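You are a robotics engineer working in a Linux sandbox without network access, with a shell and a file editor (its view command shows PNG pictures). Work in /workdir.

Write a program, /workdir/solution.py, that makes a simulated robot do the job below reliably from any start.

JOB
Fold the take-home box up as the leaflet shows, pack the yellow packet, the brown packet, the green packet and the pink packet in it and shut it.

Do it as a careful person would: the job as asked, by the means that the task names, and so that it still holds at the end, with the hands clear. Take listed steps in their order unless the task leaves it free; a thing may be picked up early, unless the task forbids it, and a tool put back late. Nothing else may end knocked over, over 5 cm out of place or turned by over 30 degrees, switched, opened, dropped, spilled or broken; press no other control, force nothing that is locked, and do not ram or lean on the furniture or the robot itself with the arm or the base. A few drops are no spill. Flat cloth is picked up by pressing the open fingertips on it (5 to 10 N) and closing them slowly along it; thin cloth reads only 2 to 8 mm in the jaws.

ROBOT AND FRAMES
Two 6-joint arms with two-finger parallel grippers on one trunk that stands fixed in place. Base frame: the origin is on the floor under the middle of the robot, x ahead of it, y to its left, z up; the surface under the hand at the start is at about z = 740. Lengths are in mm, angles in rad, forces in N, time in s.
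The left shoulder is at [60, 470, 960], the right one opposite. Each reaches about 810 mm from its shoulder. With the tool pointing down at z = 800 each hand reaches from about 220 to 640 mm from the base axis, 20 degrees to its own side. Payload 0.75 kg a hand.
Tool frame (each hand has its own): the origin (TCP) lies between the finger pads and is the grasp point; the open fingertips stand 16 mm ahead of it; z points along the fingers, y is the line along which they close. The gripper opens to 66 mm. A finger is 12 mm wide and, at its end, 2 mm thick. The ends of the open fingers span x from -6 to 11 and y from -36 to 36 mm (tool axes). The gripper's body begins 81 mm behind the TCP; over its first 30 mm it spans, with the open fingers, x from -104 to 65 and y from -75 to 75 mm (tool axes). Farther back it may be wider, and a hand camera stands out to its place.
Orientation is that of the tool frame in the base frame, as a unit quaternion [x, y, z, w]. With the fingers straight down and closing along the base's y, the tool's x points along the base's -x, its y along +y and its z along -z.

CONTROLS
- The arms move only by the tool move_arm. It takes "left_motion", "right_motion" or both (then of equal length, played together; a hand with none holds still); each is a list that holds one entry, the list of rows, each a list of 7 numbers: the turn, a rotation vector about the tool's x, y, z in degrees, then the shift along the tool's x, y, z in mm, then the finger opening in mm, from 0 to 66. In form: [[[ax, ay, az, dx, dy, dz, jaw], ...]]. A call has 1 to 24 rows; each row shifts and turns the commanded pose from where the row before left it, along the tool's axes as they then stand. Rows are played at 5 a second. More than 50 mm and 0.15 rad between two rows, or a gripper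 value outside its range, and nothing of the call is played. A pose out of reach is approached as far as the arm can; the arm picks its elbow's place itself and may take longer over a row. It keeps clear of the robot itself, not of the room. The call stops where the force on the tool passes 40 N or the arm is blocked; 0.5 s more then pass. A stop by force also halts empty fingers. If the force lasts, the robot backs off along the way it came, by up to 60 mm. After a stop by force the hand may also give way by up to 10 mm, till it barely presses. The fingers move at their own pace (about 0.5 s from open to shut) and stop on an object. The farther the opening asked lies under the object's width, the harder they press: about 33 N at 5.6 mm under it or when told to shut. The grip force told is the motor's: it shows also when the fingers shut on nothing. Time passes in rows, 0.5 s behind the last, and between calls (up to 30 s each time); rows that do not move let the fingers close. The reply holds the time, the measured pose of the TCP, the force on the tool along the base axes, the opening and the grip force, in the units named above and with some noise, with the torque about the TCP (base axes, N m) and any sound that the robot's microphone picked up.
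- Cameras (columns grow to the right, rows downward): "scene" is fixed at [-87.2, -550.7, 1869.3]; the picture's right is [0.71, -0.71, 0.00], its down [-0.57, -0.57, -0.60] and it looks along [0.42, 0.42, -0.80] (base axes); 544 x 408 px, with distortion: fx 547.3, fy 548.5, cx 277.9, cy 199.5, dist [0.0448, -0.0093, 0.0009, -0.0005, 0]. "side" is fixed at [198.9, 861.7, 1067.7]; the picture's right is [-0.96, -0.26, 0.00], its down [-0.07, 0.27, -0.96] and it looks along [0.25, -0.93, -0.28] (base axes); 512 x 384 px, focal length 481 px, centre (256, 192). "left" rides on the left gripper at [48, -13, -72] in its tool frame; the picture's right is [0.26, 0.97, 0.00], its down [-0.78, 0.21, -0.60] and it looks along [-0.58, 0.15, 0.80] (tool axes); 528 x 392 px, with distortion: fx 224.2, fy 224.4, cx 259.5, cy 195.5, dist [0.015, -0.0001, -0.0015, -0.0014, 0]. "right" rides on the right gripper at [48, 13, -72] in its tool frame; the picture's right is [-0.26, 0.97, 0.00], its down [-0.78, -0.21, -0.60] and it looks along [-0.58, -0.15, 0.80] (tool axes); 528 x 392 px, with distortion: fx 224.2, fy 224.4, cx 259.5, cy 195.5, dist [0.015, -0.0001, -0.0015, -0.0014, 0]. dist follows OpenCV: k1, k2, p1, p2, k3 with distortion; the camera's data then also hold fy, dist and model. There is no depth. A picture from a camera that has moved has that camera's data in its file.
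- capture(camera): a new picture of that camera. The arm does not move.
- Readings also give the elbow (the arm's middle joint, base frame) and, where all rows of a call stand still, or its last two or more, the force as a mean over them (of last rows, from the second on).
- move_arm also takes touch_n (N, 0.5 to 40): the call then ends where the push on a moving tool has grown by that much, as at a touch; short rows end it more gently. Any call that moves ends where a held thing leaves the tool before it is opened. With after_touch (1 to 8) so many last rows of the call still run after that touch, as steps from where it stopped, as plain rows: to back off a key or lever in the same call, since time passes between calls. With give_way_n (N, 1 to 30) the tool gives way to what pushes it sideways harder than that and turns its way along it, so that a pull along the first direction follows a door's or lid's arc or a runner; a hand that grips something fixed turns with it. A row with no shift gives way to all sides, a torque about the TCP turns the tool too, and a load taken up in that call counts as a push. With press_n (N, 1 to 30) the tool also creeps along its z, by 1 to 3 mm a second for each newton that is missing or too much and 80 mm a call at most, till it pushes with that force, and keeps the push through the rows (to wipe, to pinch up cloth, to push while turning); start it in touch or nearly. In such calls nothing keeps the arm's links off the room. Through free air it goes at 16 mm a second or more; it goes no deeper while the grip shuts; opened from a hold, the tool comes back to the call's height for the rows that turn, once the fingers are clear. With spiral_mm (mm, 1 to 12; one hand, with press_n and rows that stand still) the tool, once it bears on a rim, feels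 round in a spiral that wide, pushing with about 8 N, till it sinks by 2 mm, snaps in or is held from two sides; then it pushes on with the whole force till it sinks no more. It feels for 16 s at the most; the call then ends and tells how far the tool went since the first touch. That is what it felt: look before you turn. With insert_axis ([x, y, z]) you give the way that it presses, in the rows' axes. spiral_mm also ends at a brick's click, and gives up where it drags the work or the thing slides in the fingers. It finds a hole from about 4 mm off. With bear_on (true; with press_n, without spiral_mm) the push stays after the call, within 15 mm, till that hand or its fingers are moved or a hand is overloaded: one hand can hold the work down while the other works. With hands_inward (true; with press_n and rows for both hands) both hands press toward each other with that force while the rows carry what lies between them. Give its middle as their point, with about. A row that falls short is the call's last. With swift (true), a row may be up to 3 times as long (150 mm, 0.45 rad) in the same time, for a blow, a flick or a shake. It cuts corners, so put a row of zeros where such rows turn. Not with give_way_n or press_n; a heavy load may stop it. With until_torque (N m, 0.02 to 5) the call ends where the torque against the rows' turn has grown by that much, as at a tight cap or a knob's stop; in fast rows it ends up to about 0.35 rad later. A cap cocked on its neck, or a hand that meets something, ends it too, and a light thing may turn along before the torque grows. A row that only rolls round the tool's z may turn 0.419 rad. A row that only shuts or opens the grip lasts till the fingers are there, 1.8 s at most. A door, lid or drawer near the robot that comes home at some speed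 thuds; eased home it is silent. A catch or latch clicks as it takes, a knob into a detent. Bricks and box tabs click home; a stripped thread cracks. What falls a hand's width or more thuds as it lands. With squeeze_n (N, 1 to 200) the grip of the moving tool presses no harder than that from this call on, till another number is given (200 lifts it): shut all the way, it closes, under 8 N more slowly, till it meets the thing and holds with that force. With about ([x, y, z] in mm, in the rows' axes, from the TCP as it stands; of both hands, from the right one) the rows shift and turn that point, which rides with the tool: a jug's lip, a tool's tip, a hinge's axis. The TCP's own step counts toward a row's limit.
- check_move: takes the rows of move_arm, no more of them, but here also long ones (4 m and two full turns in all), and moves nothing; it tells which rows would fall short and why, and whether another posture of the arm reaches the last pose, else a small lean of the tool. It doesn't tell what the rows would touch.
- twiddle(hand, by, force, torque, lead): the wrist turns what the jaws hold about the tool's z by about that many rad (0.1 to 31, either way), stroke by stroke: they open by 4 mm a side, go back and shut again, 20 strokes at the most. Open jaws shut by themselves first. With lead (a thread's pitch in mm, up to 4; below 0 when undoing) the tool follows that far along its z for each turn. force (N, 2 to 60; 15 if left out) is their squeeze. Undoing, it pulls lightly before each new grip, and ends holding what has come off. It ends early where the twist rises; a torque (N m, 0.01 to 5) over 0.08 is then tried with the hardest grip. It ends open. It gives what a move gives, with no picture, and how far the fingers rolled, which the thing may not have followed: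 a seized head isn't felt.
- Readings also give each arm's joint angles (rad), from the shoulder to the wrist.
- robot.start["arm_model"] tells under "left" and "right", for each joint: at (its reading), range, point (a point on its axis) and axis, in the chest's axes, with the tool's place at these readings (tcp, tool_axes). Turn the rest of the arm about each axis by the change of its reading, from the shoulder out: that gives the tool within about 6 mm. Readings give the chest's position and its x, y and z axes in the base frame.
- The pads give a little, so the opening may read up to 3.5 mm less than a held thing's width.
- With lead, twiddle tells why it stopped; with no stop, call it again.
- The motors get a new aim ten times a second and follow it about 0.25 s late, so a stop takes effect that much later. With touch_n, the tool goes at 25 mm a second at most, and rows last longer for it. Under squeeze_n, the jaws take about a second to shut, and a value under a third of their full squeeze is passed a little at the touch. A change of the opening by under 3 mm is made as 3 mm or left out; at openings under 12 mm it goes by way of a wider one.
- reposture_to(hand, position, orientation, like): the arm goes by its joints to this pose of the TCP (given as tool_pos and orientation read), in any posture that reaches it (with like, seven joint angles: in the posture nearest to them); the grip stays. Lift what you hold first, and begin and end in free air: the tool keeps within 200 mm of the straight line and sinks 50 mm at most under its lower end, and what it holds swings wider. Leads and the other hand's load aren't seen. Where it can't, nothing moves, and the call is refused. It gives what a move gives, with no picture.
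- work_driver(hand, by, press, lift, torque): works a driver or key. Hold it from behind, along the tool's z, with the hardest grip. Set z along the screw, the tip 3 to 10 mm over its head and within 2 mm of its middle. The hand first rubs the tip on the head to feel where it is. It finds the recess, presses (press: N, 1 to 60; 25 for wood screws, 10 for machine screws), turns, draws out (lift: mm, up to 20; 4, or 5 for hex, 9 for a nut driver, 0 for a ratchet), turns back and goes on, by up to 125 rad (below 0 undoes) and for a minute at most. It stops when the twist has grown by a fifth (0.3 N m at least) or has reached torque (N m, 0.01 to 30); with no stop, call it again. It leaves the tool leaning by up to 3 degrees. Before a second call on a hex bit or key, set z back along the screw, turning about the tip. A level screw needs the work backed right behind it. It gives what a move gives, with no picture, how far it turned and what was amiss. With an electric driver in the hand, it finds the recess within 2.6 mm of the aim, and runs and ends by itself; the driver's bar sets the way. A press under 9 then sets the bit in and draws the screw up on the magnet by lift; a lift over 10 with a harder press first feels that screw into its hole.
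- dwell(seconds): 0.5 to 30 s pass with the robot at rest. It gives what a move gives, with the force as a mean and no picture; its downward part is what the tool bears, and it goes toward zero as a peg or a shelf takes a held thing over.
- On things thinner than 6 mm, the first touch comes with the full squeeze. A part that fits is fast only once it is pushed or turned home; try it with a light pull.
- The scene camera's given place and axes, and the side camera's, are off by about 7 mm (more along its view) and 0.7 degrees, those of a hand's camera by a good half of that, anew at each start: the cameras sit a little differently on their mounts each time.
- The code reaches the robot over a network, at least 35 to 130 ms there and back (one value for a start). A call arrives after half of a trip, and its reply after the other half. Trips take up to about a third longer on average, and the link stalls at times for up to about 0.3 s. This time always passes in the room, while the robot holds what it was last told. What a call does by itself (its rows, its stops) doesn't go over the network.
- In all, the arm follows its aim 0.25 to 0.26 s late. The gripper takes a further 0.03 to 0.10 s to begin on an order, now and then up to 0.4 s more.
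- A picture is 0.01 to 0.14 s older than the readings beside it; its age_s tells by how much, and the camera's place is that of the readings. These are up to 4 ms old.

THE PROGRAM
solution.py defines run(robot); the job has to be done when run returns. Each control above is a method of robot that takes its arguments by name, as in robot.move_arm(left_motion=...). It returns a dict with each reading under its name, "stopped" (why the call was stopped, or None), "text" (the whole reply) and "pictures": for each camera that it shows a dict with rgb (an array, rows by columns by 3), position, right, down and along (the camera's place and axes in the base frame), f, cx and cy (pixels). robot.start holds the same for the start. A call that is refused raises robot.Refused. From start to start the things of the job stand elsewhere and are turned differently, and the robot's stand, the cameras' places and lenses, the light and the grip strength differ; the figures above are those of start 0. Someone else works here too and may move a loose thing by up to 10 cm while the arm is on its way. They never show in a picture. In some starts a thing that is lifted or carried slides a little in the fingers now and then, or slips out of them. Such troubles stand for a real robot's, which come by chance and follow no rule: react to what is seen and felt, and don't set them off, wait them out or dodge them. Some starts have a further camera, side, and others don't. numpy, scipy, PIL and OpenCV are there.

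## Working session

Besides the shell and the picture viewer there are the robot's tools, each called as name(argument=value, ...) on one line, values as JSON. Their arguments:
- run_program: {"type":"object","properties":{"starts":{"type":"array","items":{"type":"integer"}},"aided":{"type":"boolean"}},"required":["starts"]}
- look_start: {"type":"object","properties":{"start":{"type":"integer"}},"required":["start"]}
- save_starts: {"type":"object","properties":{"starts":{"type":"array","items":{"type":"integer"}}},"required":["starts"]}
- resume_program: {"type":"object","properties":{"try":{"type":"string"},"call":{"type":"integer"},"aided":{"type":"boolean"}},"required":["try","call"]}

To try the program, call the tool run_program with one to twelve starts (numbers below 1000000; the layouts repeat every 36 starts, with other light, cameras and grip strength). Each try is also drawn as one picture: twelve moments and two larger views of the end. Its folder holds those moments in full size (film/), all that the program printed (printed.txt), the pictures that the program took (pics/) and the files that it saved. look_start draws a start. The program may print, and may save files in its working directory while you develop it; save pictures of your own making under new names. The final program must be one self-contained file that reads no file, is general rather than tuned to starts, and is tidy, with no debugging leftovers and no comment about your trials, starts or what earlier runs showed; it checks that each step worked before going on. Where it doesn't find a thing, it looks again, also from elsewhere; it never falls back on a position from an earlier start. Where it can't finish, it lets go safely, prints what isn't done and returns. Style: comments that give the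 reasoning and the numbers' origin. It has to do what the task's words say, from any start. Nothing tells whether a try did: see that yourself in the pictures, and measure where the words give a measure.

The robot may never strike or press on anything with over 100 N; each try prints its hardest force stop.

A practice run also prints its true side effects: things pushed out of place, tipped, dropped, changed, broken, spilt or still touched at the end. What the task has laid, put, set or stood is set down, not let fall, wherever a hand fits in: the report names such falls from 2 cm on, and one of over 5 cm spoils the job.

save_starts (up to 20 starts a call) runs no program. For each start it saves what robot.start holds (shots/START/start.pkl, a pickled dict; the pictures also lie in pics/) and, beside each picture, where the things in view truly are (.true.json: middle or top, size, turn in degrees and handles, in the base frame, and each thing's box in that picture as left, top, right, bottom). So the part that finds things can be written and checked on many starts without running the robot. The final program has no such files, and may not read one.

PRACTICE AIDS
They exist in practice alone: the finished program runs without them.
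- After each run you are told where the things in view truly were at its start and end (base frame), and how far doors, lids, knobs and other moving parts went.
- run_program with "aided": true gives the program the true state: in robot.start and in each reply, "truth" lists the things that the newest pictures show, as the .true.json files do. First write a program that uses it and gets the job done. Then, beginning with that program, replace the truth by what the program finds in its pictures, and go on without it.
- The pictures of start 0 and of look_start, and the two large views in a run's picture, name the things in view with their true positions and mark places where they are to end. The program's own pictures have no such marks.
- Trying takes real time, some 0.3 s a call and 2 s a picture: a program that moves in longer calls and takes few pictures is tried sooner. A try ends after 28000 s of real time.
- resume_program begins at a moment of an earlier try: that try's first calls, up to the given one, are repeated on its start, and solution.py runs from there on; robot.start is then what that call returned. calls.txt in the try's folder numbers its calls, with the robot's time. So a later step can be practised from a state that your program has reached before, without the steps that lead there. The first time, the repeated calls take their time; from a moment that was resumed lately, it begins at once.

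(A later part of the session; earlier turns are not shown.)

```bash
cd /workdir && cat src/8_plan.py src/9a_table.py
```

```text
# ---------------------------------------------------------------------------- planning grasps

GRASP_OPENING = 54.0
# The hand behind the fingers, from the robot's description and its pictures: for the finger
# rail, the camera and the bulky camera mount, the middle and half sizes in the tool's axes,
# counted from the fingertips.
HAND_BLOCKS = np.array([[(0, 0, -110), (24, 75, 14)], [(48, 0, -92), (17, 29, 18)],
                        [(-64, 0, -138), (44, 23, 23)]])
HAND_CORNERS = (HAND_BLOCKS[:, None, 0] + HAND_BLOCKS[:, None, 1] * np.array(
    [(x, y, z) for x in (-1, 1) for y in (-1, 1) for z in (-1, 1)])).reshape(-1, 3)


def hand_gap(aim, points):
    """About how far the hand stays from the nearest of the points (in the room)."""
    local = (points - aim.tip) @ aim.axes
    x, out, up = local[:, 0], abs(local[:, 1]) - aim.jaw / 2, -local[:, 2]
    fingers = np.max([-up, up - 97, -6 - 0.4 * up - x, x - 5 - 0.25 * up, -out, out - 1.5 - 0.42 * up], axis=0)
    blocks = (abs(local[:, None] - HAND_BLOCKS[:, 0]) - HAND_BLOCKS[:, 1]).max(-1)
    table = (HAND_CORNERS @ aim.axes.T + aim.tip)[:, 2].min() - TABLE
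    return min(fingers.min(initial=table), blocks.min(initial=table))


def packet_surface(pose):
    return Place(*pose).world([(x, y, z) for x in range(-68, 69, 8) for y, z in
                               ((-15, 10), (-14, 20), (-7, 24), (7, 24), (14, 20), (15, 10))])


def box_rims(box):
    turns, shifts = box.frames()
    points = np.einsum('mij,mj->mi', turns[MARK_PANEL], MARK_AT) + shifts[MARK_PANEL]
    return points[points[:, 2] > TABLE + 8]


# How a packet is taken: the hand's lean along it, the jaws' skew to it and their tilt about it
# (shutting turns the packet square), and how far from its middle, towards the hand.
Grasp = namedtuple('Grasp', 'lean skew tilt offset')
GRASPS = sorted((Grasp(*each) for each in itertools.product(
    (10, 20, 30, 38, 45), (0, -12, 12, -24, 24, -34, 34), (0, -14, 14), (0, 24))),
    key=lambda g: g.lean / 4 + abs(g.skew) + 2 * abs(g.tilt) + 1.5 * g.offset)


def grasp_aim(pose, end, grasp, jaw, floor=0.0):
    """The aim (in the room) at a packet, with the hand leaning to the one or the other end."""
    place = Place(*pose[:2], pose[2] + end)
    return Aim(place.world(vec(grasp.offset, 0, floor + PACKET_MIDDLE + 1)),
               place.axes @ turn(U, grasp.tilt) @ leaning(grasp.lean, grasp.skew), jaw)


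def descent_gap(aim, obstacles):
    near = obstacles[np.linalg.norm(obstacles - aim.tip, axis=1) < 280]
    return min(hand_gap(aim._replace(tip=aim.tip + UP * h), near) for h in (0, 15, 40, 80))


def can_reach(arm, aim):
    """Whether the arm gets to the aim with some play left in its joints."""
    wrist = aim.tip - 216 * aim.axes[:, 2]
    if norm((wrist - arm.pivot[0])[:2]) > 600:      # beyond this the shoulder is at its stop
        return False
    joints, miss = arm.posture(aim)
    return miss < 1 and joints[4] > 0.12 and abs(joints[5]) < 2.95


def ways_to_take(arm, pose, obstacles, plain=False):
    """For each lean the plainest grasp that leaves room for the fingers; roomy ones come first."""
    best = {}
    for grasp, end in itertools.product(GRASPS, (0, 180)):
        have = best.get(grasp.lean, (-1.0,))[0]
        if have >= 8 or plain and (grasp.offset or grasp.tilt or abs(grasp.skew) > 24 or grasp.lean > 38):
            continue
        aim = grasp_aim(pose, end, grasp, GRASP_OPENING + abs(grasp.skew) / 3)
        gap = min(descent_gap(aim, obstacles), 8)
        if (gap >= 8 or gap > have + 2) and can_reach(arm, aim):
            best[grasp.lean] = gap, grasp, aim
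    return [way[1:] for way in sorted(best.values(), key=lambda way: (-(way[0] // 4), GRASPS.index(way[1])))]


def way_to_put(arm, grasp, pose, obstacles, floor=0.0):
    """The aim at which a packet that is held so is set down, or None."""
    aims = [grasp_aim(pose, end, grasp._replace(skew=0, tilt=0), 37.0, floor) for end in (0, 180)]
    # Leaning back towards the arm's own side is the easier posture.
    for aim in sorted(aims, key=lambda aim: -aim.axes[:, 2] @ (aim.tip - arm.pivot[0])):
        # In the box a finger may brush a wall, which gives way.
        if descent_gap(aim, obstacles) > (-4 if floor else 1) and can_reach(arm, aim):
            return aim
    return None


class Plan:
    """The free room on the table, as a map of distances from what is in the way."""
    CELL = 4.0
    CORNER = vec(150, -520)

    def __init__(self, shapes):
        free = np.ones((200, 200), np.uint8)
        for shape in shapes:
            cells = (np.asarray(shape)[:, :2] - self.CORNER) / self.CELL
            cv2.fillConvexPoly(free, cv2.convexHull(np.int32(np.round(cells))), 0)
        self.distance = cv2.distanceTransform(free, cv2.DIST_L2, 5) * self.CELL

    def room(self, poses, half=58.0):
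        """For packets at these poses, the gap between so much of their length and anything else."""
        poses = np.atleast_2d(poses)
        yaw = np.radians(poses[:, 2])
        spine = poses[:, None, :2] + np.linspace(-half, half, 7)[:, None] * np.c_[np.cos(yaw), np.sin(yaw)][:, None]
        return sample(self.distance, (spine - self.CORNER) / self.CELL).min(1) - 17


def rectangle(place, u0, u1, v0, v1):
    return place.world([(u, v, 0) for u in (u0, u1) for v in (v0, v1)])


def work_space(start, goal):
    """What has to be free of packets: the blank's way to its goal, and room for the hands there."""
    way = [Box(*(start + (goal - start) * t)).outlines() for t in np.linspace(0, 1, 6)]
    swept = [np.vstack(pair) for a, b in zip(way, way[1:]) for pair in zip(a, b)]
    return swept + [rectangle(Place(*goal), -158, 158, -135, 340), rectangle(Place(*goal), -25, 25, -200, 0)]


def parking_places(shapes, others, table, leaflet, source, shoulder):
    """Poses in which a packet lies on the table and out of the way, the handiest first."""
    near, end = table
    fixed = Plan(shapes + [rectangle(ROOM, 0, near + 2, -600, 600), rectangle(ROOM, 0, 1000, -600, end + 2),
                           rectangle(Place(*leaflet), -10, 400, -LEAFLET_HALF - 10, LEAFLET_HALF + 10)])
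    packets = Plan([packet_points(pose) for pose in others])
    their_fingers = Plan([rectangle(Place(*pose), -14, 14, -30, 30) for pose in others])
    poses = np.array(list(itertools.product(range(220, 700, 10), range(-430, 100, 8), range(0, 180, 15))), float)
    # Each gap should be roomy, and has to be above nothing.
    gaps = np.array([fixed.room(poses), packets.room(poses) - 3, packets.room(poses, 12) - 15,
                     their_fingers.room(poses)])
    # The hand reaches farther where it can lean back along the packet.
    out = poses[:, :2] - shoulder[:2]
    spare = 560 + 115 * np.cos(np.radians(heading(out.T) - poses[:, 2])) ** 2 - np.linalg.norm(out, axis=1)
    cost = (np.maximum(12 - gaps, 0).sum(0) + 0.1 * np.maximum(40 - spare, 0)
            + 0.01 * np.linalg.norm(poses[:, :2] - source[:2], axis=1))
    good = np.flatnonzero((gaps > 0).all(0) & (spare > 0))
    return poses[good[np.argsort(cost[good])]]


# --------------------------------------------------------------------------- getting ready

# Both wrists reach all four ears only with the base's middle about here. For the lid, the box
# is then pulled to the right, so that the right hand can hold the lid down.
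TRAY_PLACE, LID_PLACE = vec(378, 0), vec(378, -70)
HUB = vec(490, -230)                # open table between the packets, the leaflet and the box


class Bench(Rig):
    """The rig with what it knows of the table, and the handling of the packets."""

    def __init__(self, robot):
        super().__init__(robot)
        self.table = self.leaflet = None
        self.packets = {}           # the poses of those that lie on the table
        self.packed = {}            # and of those in the box, in its frame
        self.carrying = None

    def stand_by(self, *arms):
        """Take hands up and aside, from where their cameras still watch the work."""
        aims = {self.left: viewing(leaning(35, 100), 380, 190, 380),
                self.right: viewing(leaning(30, -95), 420, -190, 330)}
        for arm in arms:
            self.rise(arm, 110)
        away = {arm: aims[arm] for arm in arms if norm(ROOM.world(aims[arm].tip) - arm.aim.tip) > 15}
        if away:
            self.fly(away, ROOM)

    def watch(self, arm, lean, v, distance, name=None):
        """Look at the box, with one hand over a point of its middle line; and from other
        places too, as long as the named crease stays in doubt."""
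        towards = 90 if arm is self.left else -90
        for less, farther, higher in ((0, 0, 0), (15, 25, 50), (0, -35, 25)):
            aim = viewing(leaning(lean - less, towards), 0, v + farther * np.sign(towards), distance + higher)
            self.rise(arm, min(aim.tip[2], 75))
            self.fly({arm: aim})
            self.look()
            if name not in self.doubts:
                return

    def find_blank(self):
        """Search the table for the flat blank, from one place after another."""
        for y in (200, 50, 350, -80):
            self.fly({self.left: viewing(across(0, 0), 420, y, 400),
                      self.right: viewing(leaning(20, -90), 470, -300, 370)}, ROOM)
            views = self.capture('scene', 'left', 'right')
            for view in views[:2]:
                box = Box(430, y - 70, 0)
                search_place(box, view, 198, 48)
                self.cameras.places = [box.pose.copy()]
                if self.cameras.add(box, copy.copy(view), 2):
                    self.cameras.sightings.clear()
                    self.box = box
                    return views
        raise GiveUp("the flat box wasn't found")

    def calibrate(self, pairs, slack, views=()):
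        """Sight the blank from pairs of aims (left, right), and solve for the calibration."""
        views = list(views)
        for left, right in pairs:
            aims = {arm: aim for arm, aim in ((self.left, left), (self.right, right)) if aim}
            self.fly(aims, ROOM)
            views += self.capture(*(arm.name for arm in aims))
        views += self.capture('scene')
        fitted = [view.camera for view in views if self.cameras.add(self.box, view, slack)]
        for arm in (self.left, self.right):
            if fitted.count(arm.name) < 2:
                raise Trouble(f"the {arm.name} hand's camera didn't see the flat box well")
            if arm.name not in self.cameras.corners:
                self.cameras.find_fingertips([view for view in views if view.camera == arm.name])
        self.box.pose = self.cameras.solve()
        for view in views:
            self.cameras.locate(view)
        return views

    def survey(self):
        """Find the blank, calibrate on it, and find the table's edges, the leaflet and the packets."""
        views = self.find_blank()
        x, y = min(self.box.pose[0], 450), self.box.pose[1]
        views = self.calibrate(
            [(viewing(leaning(30, 100), x, y + 90, 310), viewing(across(0, 5), 430, min(y - 200, -150), 360)),
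             (viewing(across(-15, 12), x, y + 140, 290), viewing(leaning(35, -100), x, y - 70, 310)),
             (viewing(leaning(10, 70), x, y + 200, 300), viewing(across(18, 12), x, y - 80, 290))], 11, views)
        self.table = find_table(views, self.box)
        self.leaflet = find_leaflet(views, self.box)
        self.spot_packets(views)

    def spot_packets(self, views):
        for colour in COLOURS:
            if colour not in self.packed:
                pose, share = find_packet(colour, views)
                if share > 0.4:
                    self.packets[colour] = pose

    def fitting(self, place, edge):
        """The place nearest to this one at which the near flap can be prised up: a fingertip that
        comes down just beyond the table's edge would catch on the table instead of the card."""
        xs = sorted(place[0] + np.arange(-24, 25, 2), key=lambda x: abs(x - place[0] - 0.1))
        return vec(next(x for x in xs if not -19 < self.table[0] - (x - edge) < 10), place[1], 0)

    def obstacles(self, colour=None):
        others = [packet_surface(pose) for c, pose in self.packets.items() if c != colour]
        return np.vstack([leaflet_points(self.leaflet, range(0, 300, 15), 30), box_rims(self.box), *others])

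    def travel(self, goal):
        """Take the right hand to an aim in the room, by way of the hub if things stand between."""
        arm, obstacles = self.right, self.obstacles(self.carrying)
        tall = obstacles[obstacles[:, 2] > min(arm.aim.tip[2], goal.tip[2]) - 18]

        def gap(aim):
            swept = np.linalg.norm((tall - aim.tip)[:, :2], axis=1).min() - 70 if self.carrying else 99
            return min(hand_gap(aim, obstacles), swept)

        path = arm.swing(goal)
        if min(map(gap, path)) < min(15, gap(arm.aim) - 2, gap(goal) - 2):
            hub = vec(*HUB, max(arm.aim.tip[2], goal.tip[2]))
            self.play({arm: arm.line(arm.aim, arm.aim._replace(tip=hub), 40)}, still=0)
            self.play({arm: arm.swing(goal._replace(tip=hub))}, still=0)
            path = arm.line(arm.aim, goal, 40)
        self.play({arm: path}, learn=True)

    def seek_packet(self, colour):
        """Look for a packet all over the table."""
        self.packets.pop(colour, None)
        self.stand_by(self.left, self.right)
        for aim in (None, viewing(leaning(20, -90), 450, -300, 370), viewing(across(0, 15), 560, -150, 370),
                    viewing(leaning(30, -130), 540, -20, 340), viewing(across(0, 0), 330, -200, 370)):
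            if aim:
                self.fly({self.right: aim}, ROOM)
            self.spot_packets(self.capture('right', 'left', 'scene'))
            if colour in self.packets:
                return
        raise GiveUp(f"the {colour} packet wasn't found")

    def carry(self, colour, choose, floor=0.0):
        """Pick a packet up and set it down. choose(pose) plans that: it gives the grasp and the
        aims for taking and for putting, or None. Returns whether there was such a plan."""
        arm = self.right
        # The packet is looked at from nearer and nearer, since it may be moved meanwhile.
        heights = [120, 50]
        for _ in range(6):
            plan = choose(self.packets[colour])
            if not plan:
                return False
            grasp, take, put = plan
            if not heights:
                break
            back = -take.axes[:, 2] * (heights[0] - 50)
            self.rise(arm, 63 if norm((take.tip - arm.aim.tip)[:2]) < 60 else 110)
            self.travel(take._replace(tip=take.tip + UP * 50 + back, jaw=OPEN))
            pose, share = find_packet(colour, self.capture('right'), self.packets[colour])
            if share < 0.4:
                self.seek_packet(colour)
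                heights = [120, 50]
                continue
            moved = norm((pose - self.packets[colour])[:2]) + abs(wrap(pose[2] - self.packets[colour][2], 180))
            self.packets[colour] = pose
            heights = heights[1:] if moved < 15 else [120, 50]
        else:
            raise Trouble(f"the {colour} packet doesn't keep still")
        self.travel(take._replace(tip=take.tip + UP * 30))
        self.play({arm: arm.line(arm.aim, take, 12)})
        # 5 N hold the 16 g packet safely and stay under what dents or cracks food.
        self.play({arm: [take._replace(jaw=0.0)]}, still=5, squeeze_n=5)
        self.carrying = colour
        self.check_grip()
        # Just high enough to pass over other packets or, once it stands, over the tray's wall.
        height = 70 if self.box['front wall'] > 5 else 50
        self.rise(arm, height)
        self.check_grip()
        self.travel(put._replace(tip=vec(*put.tip[:2], TABLE + height), jaw=0.0))
        self.check_grip()
        put = self.allow_for_slip(colour, grasp, put._replace(jaw=0.0))
        self.play({arm: arm.line(arm.aim, put._replace(tip=put.tip + UP * 30), 20)}, learn=True)
        self.play({arm: arm.line(arm.aim, put._replace(tip=put.tip + UP), 8)})
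        self.check_grip()
        self.let_go()
        self.packets[colour] = vec(*put.tip[:2], heading(put.axes[:, 1]) + 90)
        return True

    def check_grip(self):
        if not 22 < self.right.width < 42:
            raise Trouble(f'the {self.carrying} packet is not in the hand')

    def allow_for_slip(self, colour, grasp, put):
        """The aim that sets the packet down as planned, from how it now sits in the fingers."""
        view, = self.capture('right')
        tip, axes = self.right.pose()
        level = axes @ leaning(grasp.lean, 0).T

        def shape(slip):
            along, up, pitch = slip
            return (PACKET @ turn(V, pitch).T + vec(along - grasp.offset, 0, up - 1)) @ level.T + tip

        slip, share = fit_outline(shape, NONE, vec(4, 3, 4), [Outline(view, packet_votes(view, colour))])
        self.slip = slip, share
        return put

    def let_go(self):
        """Open just enough to free the packet, as its neighbours may lie close, and lift the hand."""
        arm = self.right
        self.play({arm: [arm.aim._replace(jaw=min(arm.width + 7, OPEN))]}, still=3, squeeze_n=200)
        self.carrying = None
        self.rise(arm, 80)

    def park(self, colour, shapes):
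        """Move a packet to a place from which it can be packed, outside the given shapes."""
        others = [pose for c, pose in self.packets.items() if c != colour]
        places = parking_places(shapes, others, self.table, self.leaflet, self.packets[colour],
                                self.right.pivot[0])

        def choose(pose):
            obstacles = self.obstacles(colour)
            takes = ways_to_take(self.right, pose, obstacles)
            for place, (grasp, take) in itertools.product(places[:120:3], takes):
                put = way_to_put(self.right, grasp, place, obstacles)
                if put:
                    return grasp, take, put
            return None

        self.stand_by(self.left)
        if not self.carry(colour, choose):
            raise Trouble(f'no way to move the {colour} packet aside')

    def drag(self, goal):
        """Slide the flat blank under two fingertips: they grip card (0.55) better than it grips
        the table (0.45). They press near its centre of weight, hard enough to turn it too."""
        arm, force = self.left, 15.0
        self.stand_by(self.right)
        self.rise(arm, 110)
        self.fly({arm: Aim(vec(0, 75, 120), across(0, 18), OPEN)})
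        self.look()
        self.hold(arm, 0, 75, across(0, 18), force, OPEN)
        arm.holding = False
        start, spot, path = self.box.pose, self.box.local(arm.aim.tip), [arm.aim]
        count = int(max(norm((goal - start)[:2]), 3 * abs(goal - start)[2]) / 7) + 2
        for t in np.arange(1, count + 1) / count:
            place = Place(*(start + (goal - start) * t))
            pull = 0.45 * force * (place.world(spot) - path[-1].tip) / max(norm(place.world(spot) - path[-1].tip), 3)
            path.append(Aim(place.world(spot), place.axes @ across(0, 18), OPEN, pull - UP * force))
        self.box.pose = goal.copy()
        self.play({arm: path[1:]}, still=2)
        self.rise(arm, 140)
        self.look()

    def fine_calibration(self):
        """Sight the blank once more from close by, with the wrists turned as in the work."""
        x, y = self.box.pose[:2]
        self.cameras.places.append(self.box.pose.copy())
        self.rise(self.right, 110)
        self.calibrate([(viewing(across(-12, 15), x, y + 230, 210), viewing(leaning(35, -90), x, y - 20, 200)),
                        (viewing(leaning(5, 45), x, y + 170, 220), viewing(across(12, 10), x, y - 70, 200)),
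                        (viewing(leaning(30, 90), x, y + 80, 200), viewing(leaning(5, -40), x, y - 140, 230))], 2)
```

```bash
cd /workdir && cat src/9b_fold.py
```

```text
# ------------------------------------------------------------------------------------- folding
# A crease springs back to about 0.57 of the farthest that it was bent, once that was held for
# some seconds; so each is bent well past its place.

SET = 0.57
# For each short flap: the angles at which it may rest, and how hard it resists at its edge (N).
# The lid's flap has to stay short of square: springing against the front wall, it holds the lid.
Flap = namedtuple('Flap', 'low best high resistance')
FLAPS = {'far side': Flap(83, 89, 96, 6.0), 'near side': Flap(83, 89, 96, 6.0),
         'far wing': Flap(84, 89, 100, 6.0), 'near wing': Flap(84, 89, 100, 6.0),
         'flap': Flap(48, 57, 67, 6.0)}
Hinge = namedtuple('Hinge', 'point out length')


class Folder(Bench):
    def __init__(self, robot):
        super().__init__(robot)
        self.farthest = {}
        self.locked = False

    def reached(self, arm, hinge):
        """The angle of a flap that the outer finger is pushing, from where that finger is."""
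        axes = self.box.axes.T @ arm.pose()[1]
        tip = self.tip(arm) + finger(axes, hinge.out, arm.width) - hinge.point
        return heading([tip @ hinge.out, tip[2]]) + np.degrees(MID / np.hypot(tip @ hinge.out, tip[2]))

    def prise(self, arm, holder, hinge, axes, press, lift, top):
        """Lift a flap off the table. No finger fits under it, so the inner face of one presses on
        its edge, towards the crease, and takes it up by friction; slowly at first, or it slips."""
        point, out, length = hinge
        offset = finger(axes, out, OPEN, corner=True)
        start = point + out * length - UP * MID - offset
        self.rise(arm, 70)
        self.fly({arm: Aim(start + out * 8 + UP * 70, axes, OPEN)})
        self.go(arm, start + out * 8 + UP * 10, step=25, learn=True)
        self.go(arm, Aim(start + out * 8, push=-UP * 2), step=5)
        felt = UP * np.clip(self.tip(arm)[2] - start[2] - 0.5, -2, 4)      # where the table is

        def at(angle, force):
            along, ahead = arc(out, UP, angle)
            return Aim(point + along * length - ahead * MID - offset + felt,
                       push=ahead * force - along * np.interp(angle, [8, 18], [14, press]))

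        arm.lifting = True
        self.go(arm, Aim(start + felt, push=-out * 5 - UP * 3), step=3, still=0)
        self.play({arm: self.path(arm, *[Aim(start + felt, push=-out * f - UP * 3) for f in (9, 15)]),
                   holder: self.braced(holder, out * 0.55 * press, 2)})
        arm.lifting = False
        shares = [0, 0.012, 0.024, 0.05, 0.07, 0.11, 0.14, 0.19, 0.24, 0.33, 0.43, 0.52, 0.62, 0.71, 0.81, 0.9]
        forces = lift * np.interp(shares, [0, 0.012, 0.024, 0.05, 0.24, 0.52], [-0.3, 0, 0, 0.2, 0.7, 1])
        self.go(arm, *[at(top * share, force) for share, force in zip(shares, forces)], still=0)
        for _ in range(4):
            tip = self.tip(arm) + offset - felt - point
            radius = np.hypot(tip @ out, tip[2])
            angle = heading([tip @ out, tip[2]]) + np.degrees(MID / length)
            if angle > top - 4 or radius < length - 10:         # there, or slipped off
                break
            lift += min(2, 0.15 * (top - angle))
            self.go(arm, at(top, lift), still=0)
        self.wait(1)
        self.play({arm: self.path(arm, self.box.local(arm.aim.tip) + out * 12, start + out * 10 + UP * 40),
                   holder: self.braced(holder, NONE)}, still=0)

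    def bend(self, arm, holder, hinge, axes, now, top, resistance):
        """Get a finger behind a lifted flap and push it over to `top`; returns how far it went."""
        point, out, length = hinge
        tilt = np.degrees(np.arcsin(-np.sign(axes[:, 1] @ out) * axes[2, 1])) + 4    # of the inner face
        face = arc(UP, out, tilt)[0]
        first = np.clip(now - 5, 12, 40) if now < 45 else now - 22

        def at(angle, extra=0.0):
            # First the flap's edge rides on the finger's face, then the fingertip on the flap.
            along, ahead = arc(out, UP, angle)
            steep = angle >= 90 - tilt
            lap = np.interp(angle, [50, 80], [min(length * np.sin(np.radians(first)) - 3, 12), 9])
            jaw = np.interp(angle, [40, 90], [OPEN, 16])
            if now < 45:
                force = resistance * length / (length - lap * steep) * np.clip((angle - first) / 18, 0, 1)
                inward = np.interp(angle, [30, 65], [8, 0])
            else:           # a crease that is already bent is soft up to where it was
                force, inward = resistance * np.clip((angle - now) / (now / SET - now), 0, 1), 0
            tip = point + along * length - ahead * MID - (along if steep else face) * lap
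            return Aim(tip - finger(axes, out, jaw, angle < 50), axes, jaw, ahead * (force + extra) - along * inward)

        start = at(first)._replace(push=NONE)
        self.rise(arm, 70)
        self.fly({arm: start._replace(tip=start.tip + out * 9 + UP * 60)})
        self.go(arm, start.tip + out * 7, step=15, learn=True)
        self.play({arm: self.path(arm, start._replace(push=-out * 2 * (now < 45)), at(first), step=4),
                   holder: self.braced(holder, out * 5, 4)}, still=0)
        slowly = first + vec(2, 5, 9, 14, 20, 27, 34, 41)
        angles = np.r_[slowly, np.arange(slowly[-1] + 13, top - 26, 14), top - 22, top - 16]
        self.go(arm, *[at(angle) for angle in angles if angle <= top - 16])
        # The rest by feel, since the soft arm is either behind or ahead of its aim.
        aim, extra, angle = top - 16, 0.0, self.reached(arm, hinge)
        gain = 0.1
        for _ in range(9):
            lack = top - angle
            if lack < 2.5:
                break
            extra += min(5, gain * lack) * (aim >= top)
            aim = min(aim + 0.8 * lack, top)
            self.go(arm, at(aim, extra))
            angle = self.reached(arm, hinge)
            gain = min(0.8, gain * 2) if top - angle > 0.5 * lack else gain
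        self.wait(2)
        angle = self.reached(arm, hinge)
        offset = finger(axes, out, 16)
        back = [point + arc(out, UP, a)[0] * (length - 2) - offset for a in np.linspace(top, min(85, SET * top), 4)]
        self.play({arm: self.path(arm, *back, back[-1] + out * 8 + UP * 35), holder: self.braced(holder, NONE)},
                  still=0)
        return angle

    def unbend(self, arm, hinge, axes, now, rest):
        """Push a flap that stands too far in outwards. Coming back from q it rests at 1.37 q + 9."""
        point, out, length = hinge

        def at(angle):
            along, ahead = arc(out, UP, angle)
            return Aim(point + along * (length - 9) + ahead * MID - finger(axes, -out, 30), axes, 30,
                       -ahead * np.interp(now - angle, [0, 35], [0, 3]))

        start, last = at(max(now, 90) + 20), (rest - 9) / 1.37
        self.rise(arm, 70)
        self.fly({arm: start._replace(tip=start.tip + UP * 50)})
        self.go(arm, start, step=20, learn=True)
        self.go(arm, *[at(angle) for angle in np.linspace(now, last, 6)])
        self.wait(2)
        self.go(arm, at(now), start, still=0)

    def raise_flap(self, name):
        """Take a side, a wing or the lid's flap a stage nearer to its angle."""
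        left, right, flap, panel = self.left, self.right, FLAPS[name], PANELS[name]
        side = name.endswith('side')
        spot, over = ((5, -5), 20) if side else ((0, 200), 240)
        if not right.holding:
            self.rise(left, 75)
            self.fly({left: viewing(leaning(40, 90), 0, over + 30, 250)})
        if self.hold(right, *spot, leaning(35, -85) if side else leaning(36, -92), 20):
            self.look()
        now = self.box[name]
        # The push goes through the holding fingertips, or the box would turn about them; the
        # hands then pass each other by a finger's breadth.
        u, v = self.tip(right)[:2] + [0, 17 if now < 10 else 35]
        if name == 'flap':
            point, axes = vec(u, *panel.crease[1:]), across(-12, 15)
        else:
            s = panel.out[0]
            point, axes = vec(panel.crease[0], v, MID), turn(V, 7 * s) @ leaning(30 if s > 0 else 15, 90)
        hinge = Hinge(point, panel.out, panel.length)
        if now < 10:
            self.expect(name, 16, 0, 40)
            self.prise(left, right, hinge, axes, *((14, 5.5) if side else (15, 6.2)), 44)
        elif now < flap.low:
            self.expect(name, flap.best, 10, 115)
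            for ear in ('front ear', 'back ear') if side else ():
                ear = name.replace('side', ear)
                self.expect(ear, self.box[ear] or -38, -60, 110)    # the table bends it back
            top = flap.best / SET
            if now > 45:
                top = min(self.farthest.get(name, now / SET) + (flap.best - now) / SET, 168)
            self.farthest[name] = self.bend(left, right, hinge, axes, now, top, flap.resistance)
        else:
            self.expect(name, flap.best, 30, 125)
            self.unbend(left, hinge, axes, now, flap.best)
        self.watch(left, 40, over, 230, name)

    def fold_ear(self, name):
        """Pinch an ear from above and swing it in about its crease. Pushing wouldn't do, as the
        side that carries it is softer than it is."""
        front = 'front' in name
        arm, holder = (self.right, self.left) if front else (self.left, self.right)
        view = arm, 30, -112 if front else 112, 235, name
        if front and not holder.holding:
            self.stand_by(arm)
        if self.hold(holder, 0, *((45, leaning(33, 90)) if front else (-50, leaning(35, -90))), 12) or name in self.doubts:
            self.watch(*view)
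        side = PANELS[PANELS[name].parent]
        up, inward = arc(side.out, UP, 88)
        foot = vec(side.crease[0], *PANELS[name].crease[1:])

        def at(angle, sign):
            along, ahead = arc(PANELS[name].out, inward, angle)
            return Aim(foot + up * 27 + along * 36, np.c_[np.cross(sign * ahead, -up), sign * ahead, -up])

        # Of the two ways round for the jaws, take the one that keeps the wrist off its stops.
        # Even so it can't follow an ear that is bent far back: the shutting jaws bring that in.
        now = self.box[name]
        angles = np.linspace(max(now, -15), 150, 12)
        sign = min((1, -1), key=lambda s: abs(arm.posture(self.to_room(at(angles.mean(), s), arm.aim))[0][5]))
        start = at(angles[0], sign)._replace(tip=at((now + angles[0]) / 2, sign).tip)
        self.expect(name, 85, -60, 115)
        self.rise(arm, 80)
        self.fly({arm: start._replace(tip=start.tip + UP * 55, jaw=56 if angles[0] < 50 else 36)})
        self.go(arm, start, step=15, learn=True)
        self.go(arm, at(angles[0], sign)._replace(jaw=0), still=3)
        if arm.width > 0.5:
            self.go(arm, *[at(angle, sign) for angle in angles[1:]])
            self.wait(2.5)
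            self.go(arm, *[at(angle, sign) for angle in np.linspace(150, 98, 5)[1:]], still=0)
        self.play({arm: [arm.aim._replace(jaw=24)]}, still=2)
        self.watch(*view)

    def front_edge(self):
        """From the front's lowest crease to the middle of its free edge."""
        edge = self.box.outlines()[NAMES.index('inner wall')][2:].mean(0)
        return self.box.local(edge) - PANELS['front wall'].crease

    def rolled(self):
        return self.box['wall top'] + self.box['inner wall']

    def fold_front(self):
        """Take the front a stage on: off the table, up, or over the ears and home."""
        left, right = self.left, self.right
        if not left.holding:
            self.stand_by(right)
        if self.hold(left, 0, 38, leaning(33, 90), 19 if self.box['front wall'] < 30 else 12):
            self.watch(right, 30, -90, 220, 'front wall')
        wall, rolled, edge = self.box['front wall'], self.rolled(), self.front_edge()
        hinge = Hinge(PANELS['front wall'].crease, -V, norm(edge))
        if wall < 30:
            self.expect('front wall', 12 if edge[2] < 8 else 45, 0, 75)
            self.expect('inner wall', 2, -6, 20)
            if edge[2] < 8:
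                self.prise(right, left, hinge, across(8, 15), 10, 2.5, 46)
            else:
                self.raise_front(hinge)
        else:
            self.clicks = 0
            self.expect('front wall', 89, 25, 95)
            self.expect('inner wall', 90, 0, 100)
            self.box['wall top'] = 90
            if wall < 80 or rolled < 160:
                self.roll_front(hinge, wall, rolled)
            self.lock_front()
        self.watch(right, 30, -90 if wall < 30 else -55, 220, 'front wall')
        self.locked = self.clicks >= 2 and self.box['front wall'] > 80

    def raise_front(self, hinge):
        (point, out, length), axes = hinge, across(14, 15)
        offset, aims = finger(axes, out, OPEN), []
        for angle in range(10, 105, 12):
            along, ahead = arc(out, UP, angle)
            aims.append(Aim(point + along * length - ahead * MID - arc(out, UP, max(angle, 72))[0] * 11 - offset,
                            push=ahead * 3 - along * max(0, (60 - angle) / 12)))
        self.fly({self.right: Aim(point + out * (length + 9) + UP * 60 - offset, axes, OPEN)})
        self.go(self.right, point + out * (length + 7) + UP * 4 - offset, step=15, learn=True)
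        self.go(self.right, *aims, still=8)
        self.go(self.right, aims[-1].tip + UP * 25 + out * 5, still=0)

    def roll_front(self, hinge, wall, rolled):
        """Stand the front up against the ears and roll its upper part down behind them: the inner
        finger turns it over while the outer one keeps the wall upright."""
        arm, (point, out, length), axes = self.right, hinge, across(42)
        # The inner wall's angle from flat, the hand's lean, and the opening that keeps the outer
        # finger at the wall.
        stages = [(90, 42, 43), (105, 42, 43), (120, 42, 43), (135, 42, 43), (150, 36, 46), (165, 28, 45),
                  (180, 20, 42), (195, 14, 39), (210, 8, 35), (225, 4, 31)]
        if rolled < 55:     # still straight enough for the inner finger to push it up near its edge
            jaw, side, radius, first = 43, V, length - 11, wall - 15
        else:               # it passes under the inner finger while the outer one pushes the wall
            jaw, side, radius, first, stages = OPEN, out, 35, wall - 25, stages[4:]
        aims = []
        for angle in np.linspace(first, 90, 6):
            along, ahead = arc(out, UP, angle)
            aims.append(Aim(point + along * radius - ahead * 3 - finger(axes, side, jaw), axes, jaw,
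                            ahead * (3 if side is V else 6) * (angle > wall)))
        self.fly({arm: aims[0]._replace(tip=vec(0, aims[0].tip[1] - 15, 105))})
        self.go(arm, aims[0].tip - V * 5, learn=True)
        self.go(arm, *aims[1:])
        aims = []
        for angle, lean, jaw in stages:
            along, ahead = arc(out, UP, angle)
            crease = point + UP * 43.1 + out * MID + arc(out, UP, min(angle, 180))[0] * 6.7
            aims.append(Aim(crease + along * 29 - ahead * 2.5 - finger(across(lean), V, jaw), across(lean), jaw,
                            vec(0, np.interp(angle, [90, 120, 150, 180], [3, 3.5, 2, 0]), 8 * ahead[2])))
        for part in filter(None, (aims[:-6], aims[-6:-3], aims[-3:])):
            self.go(arm, *part)
        # Pinched low, the inner wall comes in until its tabs stand on the base by the slots.
        self.go(arm, Aim(vec(0, -72, 11), across(0), 36), step=4, still=2)
        for jaw in (26, 20, 14, 8, 0):
            self.go(arm, Aim(vec(0, -88 + max(jaw, 10) / 2, 11), jaw=jaw), still=2)

    def lock_front(self):
        """Pinch the double wall lightly and slide the fingers down it till both tabs click."""
        arm, wall = self.right, -83
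        self.press(self.left, 6)
        if self.tip(arm)[2] > 40:
            self.fly({arm: Aim(vec(0, wall + 4, 70), across(0), 36)})
        self.go(arm, Aim(vec(0, wall, 22), across(0), 24), step=10)
        self.go(arm, Aim(vec(0, wall, 22), jaw=0), still=4, squeeze_n=12)
        for height, force in ((20, 4), (18, 8), (16, 10), (14, 12), (12, 14), (10, 16)):
            try:
                self.go(arm, Aim(vec(0, wall, height), push=-UP * force))
            except Trouble:         # the fingers sliding is told as a slip
                pass
            if self.clicks >= 2:
                break
        self.go(arm, self.tip(arm))
        self.go(arm, Aim(self.tip(arm), jaw=25), still=2, squeeze_n=200)
        self.rise(arm, 62)
        if self.clicks:
            # A press on the wall's top seats the tabs fully.
            self.go(arm, Aim(vec(0, -81, 62), across(0), 0), still=2)
            self.go(arm, vec(0, -81, 48), Aim(vec(0, -81, 46), push=-UP * 18), step=5, still=2)

    def shift(self, goal):
        """Slide the tray by its front wall."""
        arm, grip = self.right, vec(0, -83, 30)
        self.rise(arm, 70)
        self.fly({arm: Aim(grip + UP * 40, across(0, 12), 30)})
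        self.go(arm, grip, step=20, learn=True)
        self.go(arm, Aim(grip, jaw=0), still=2)
        self.stand_by(self.left)
        self.box.pose = goal.copy()
        self.go(arm, Aim(grip, across(0, 12)), step=15, still=2)
        self.go(arm, Aim(grip, jaw=26), still=2)
        self.watch(arm, 30, -20, 240)
```

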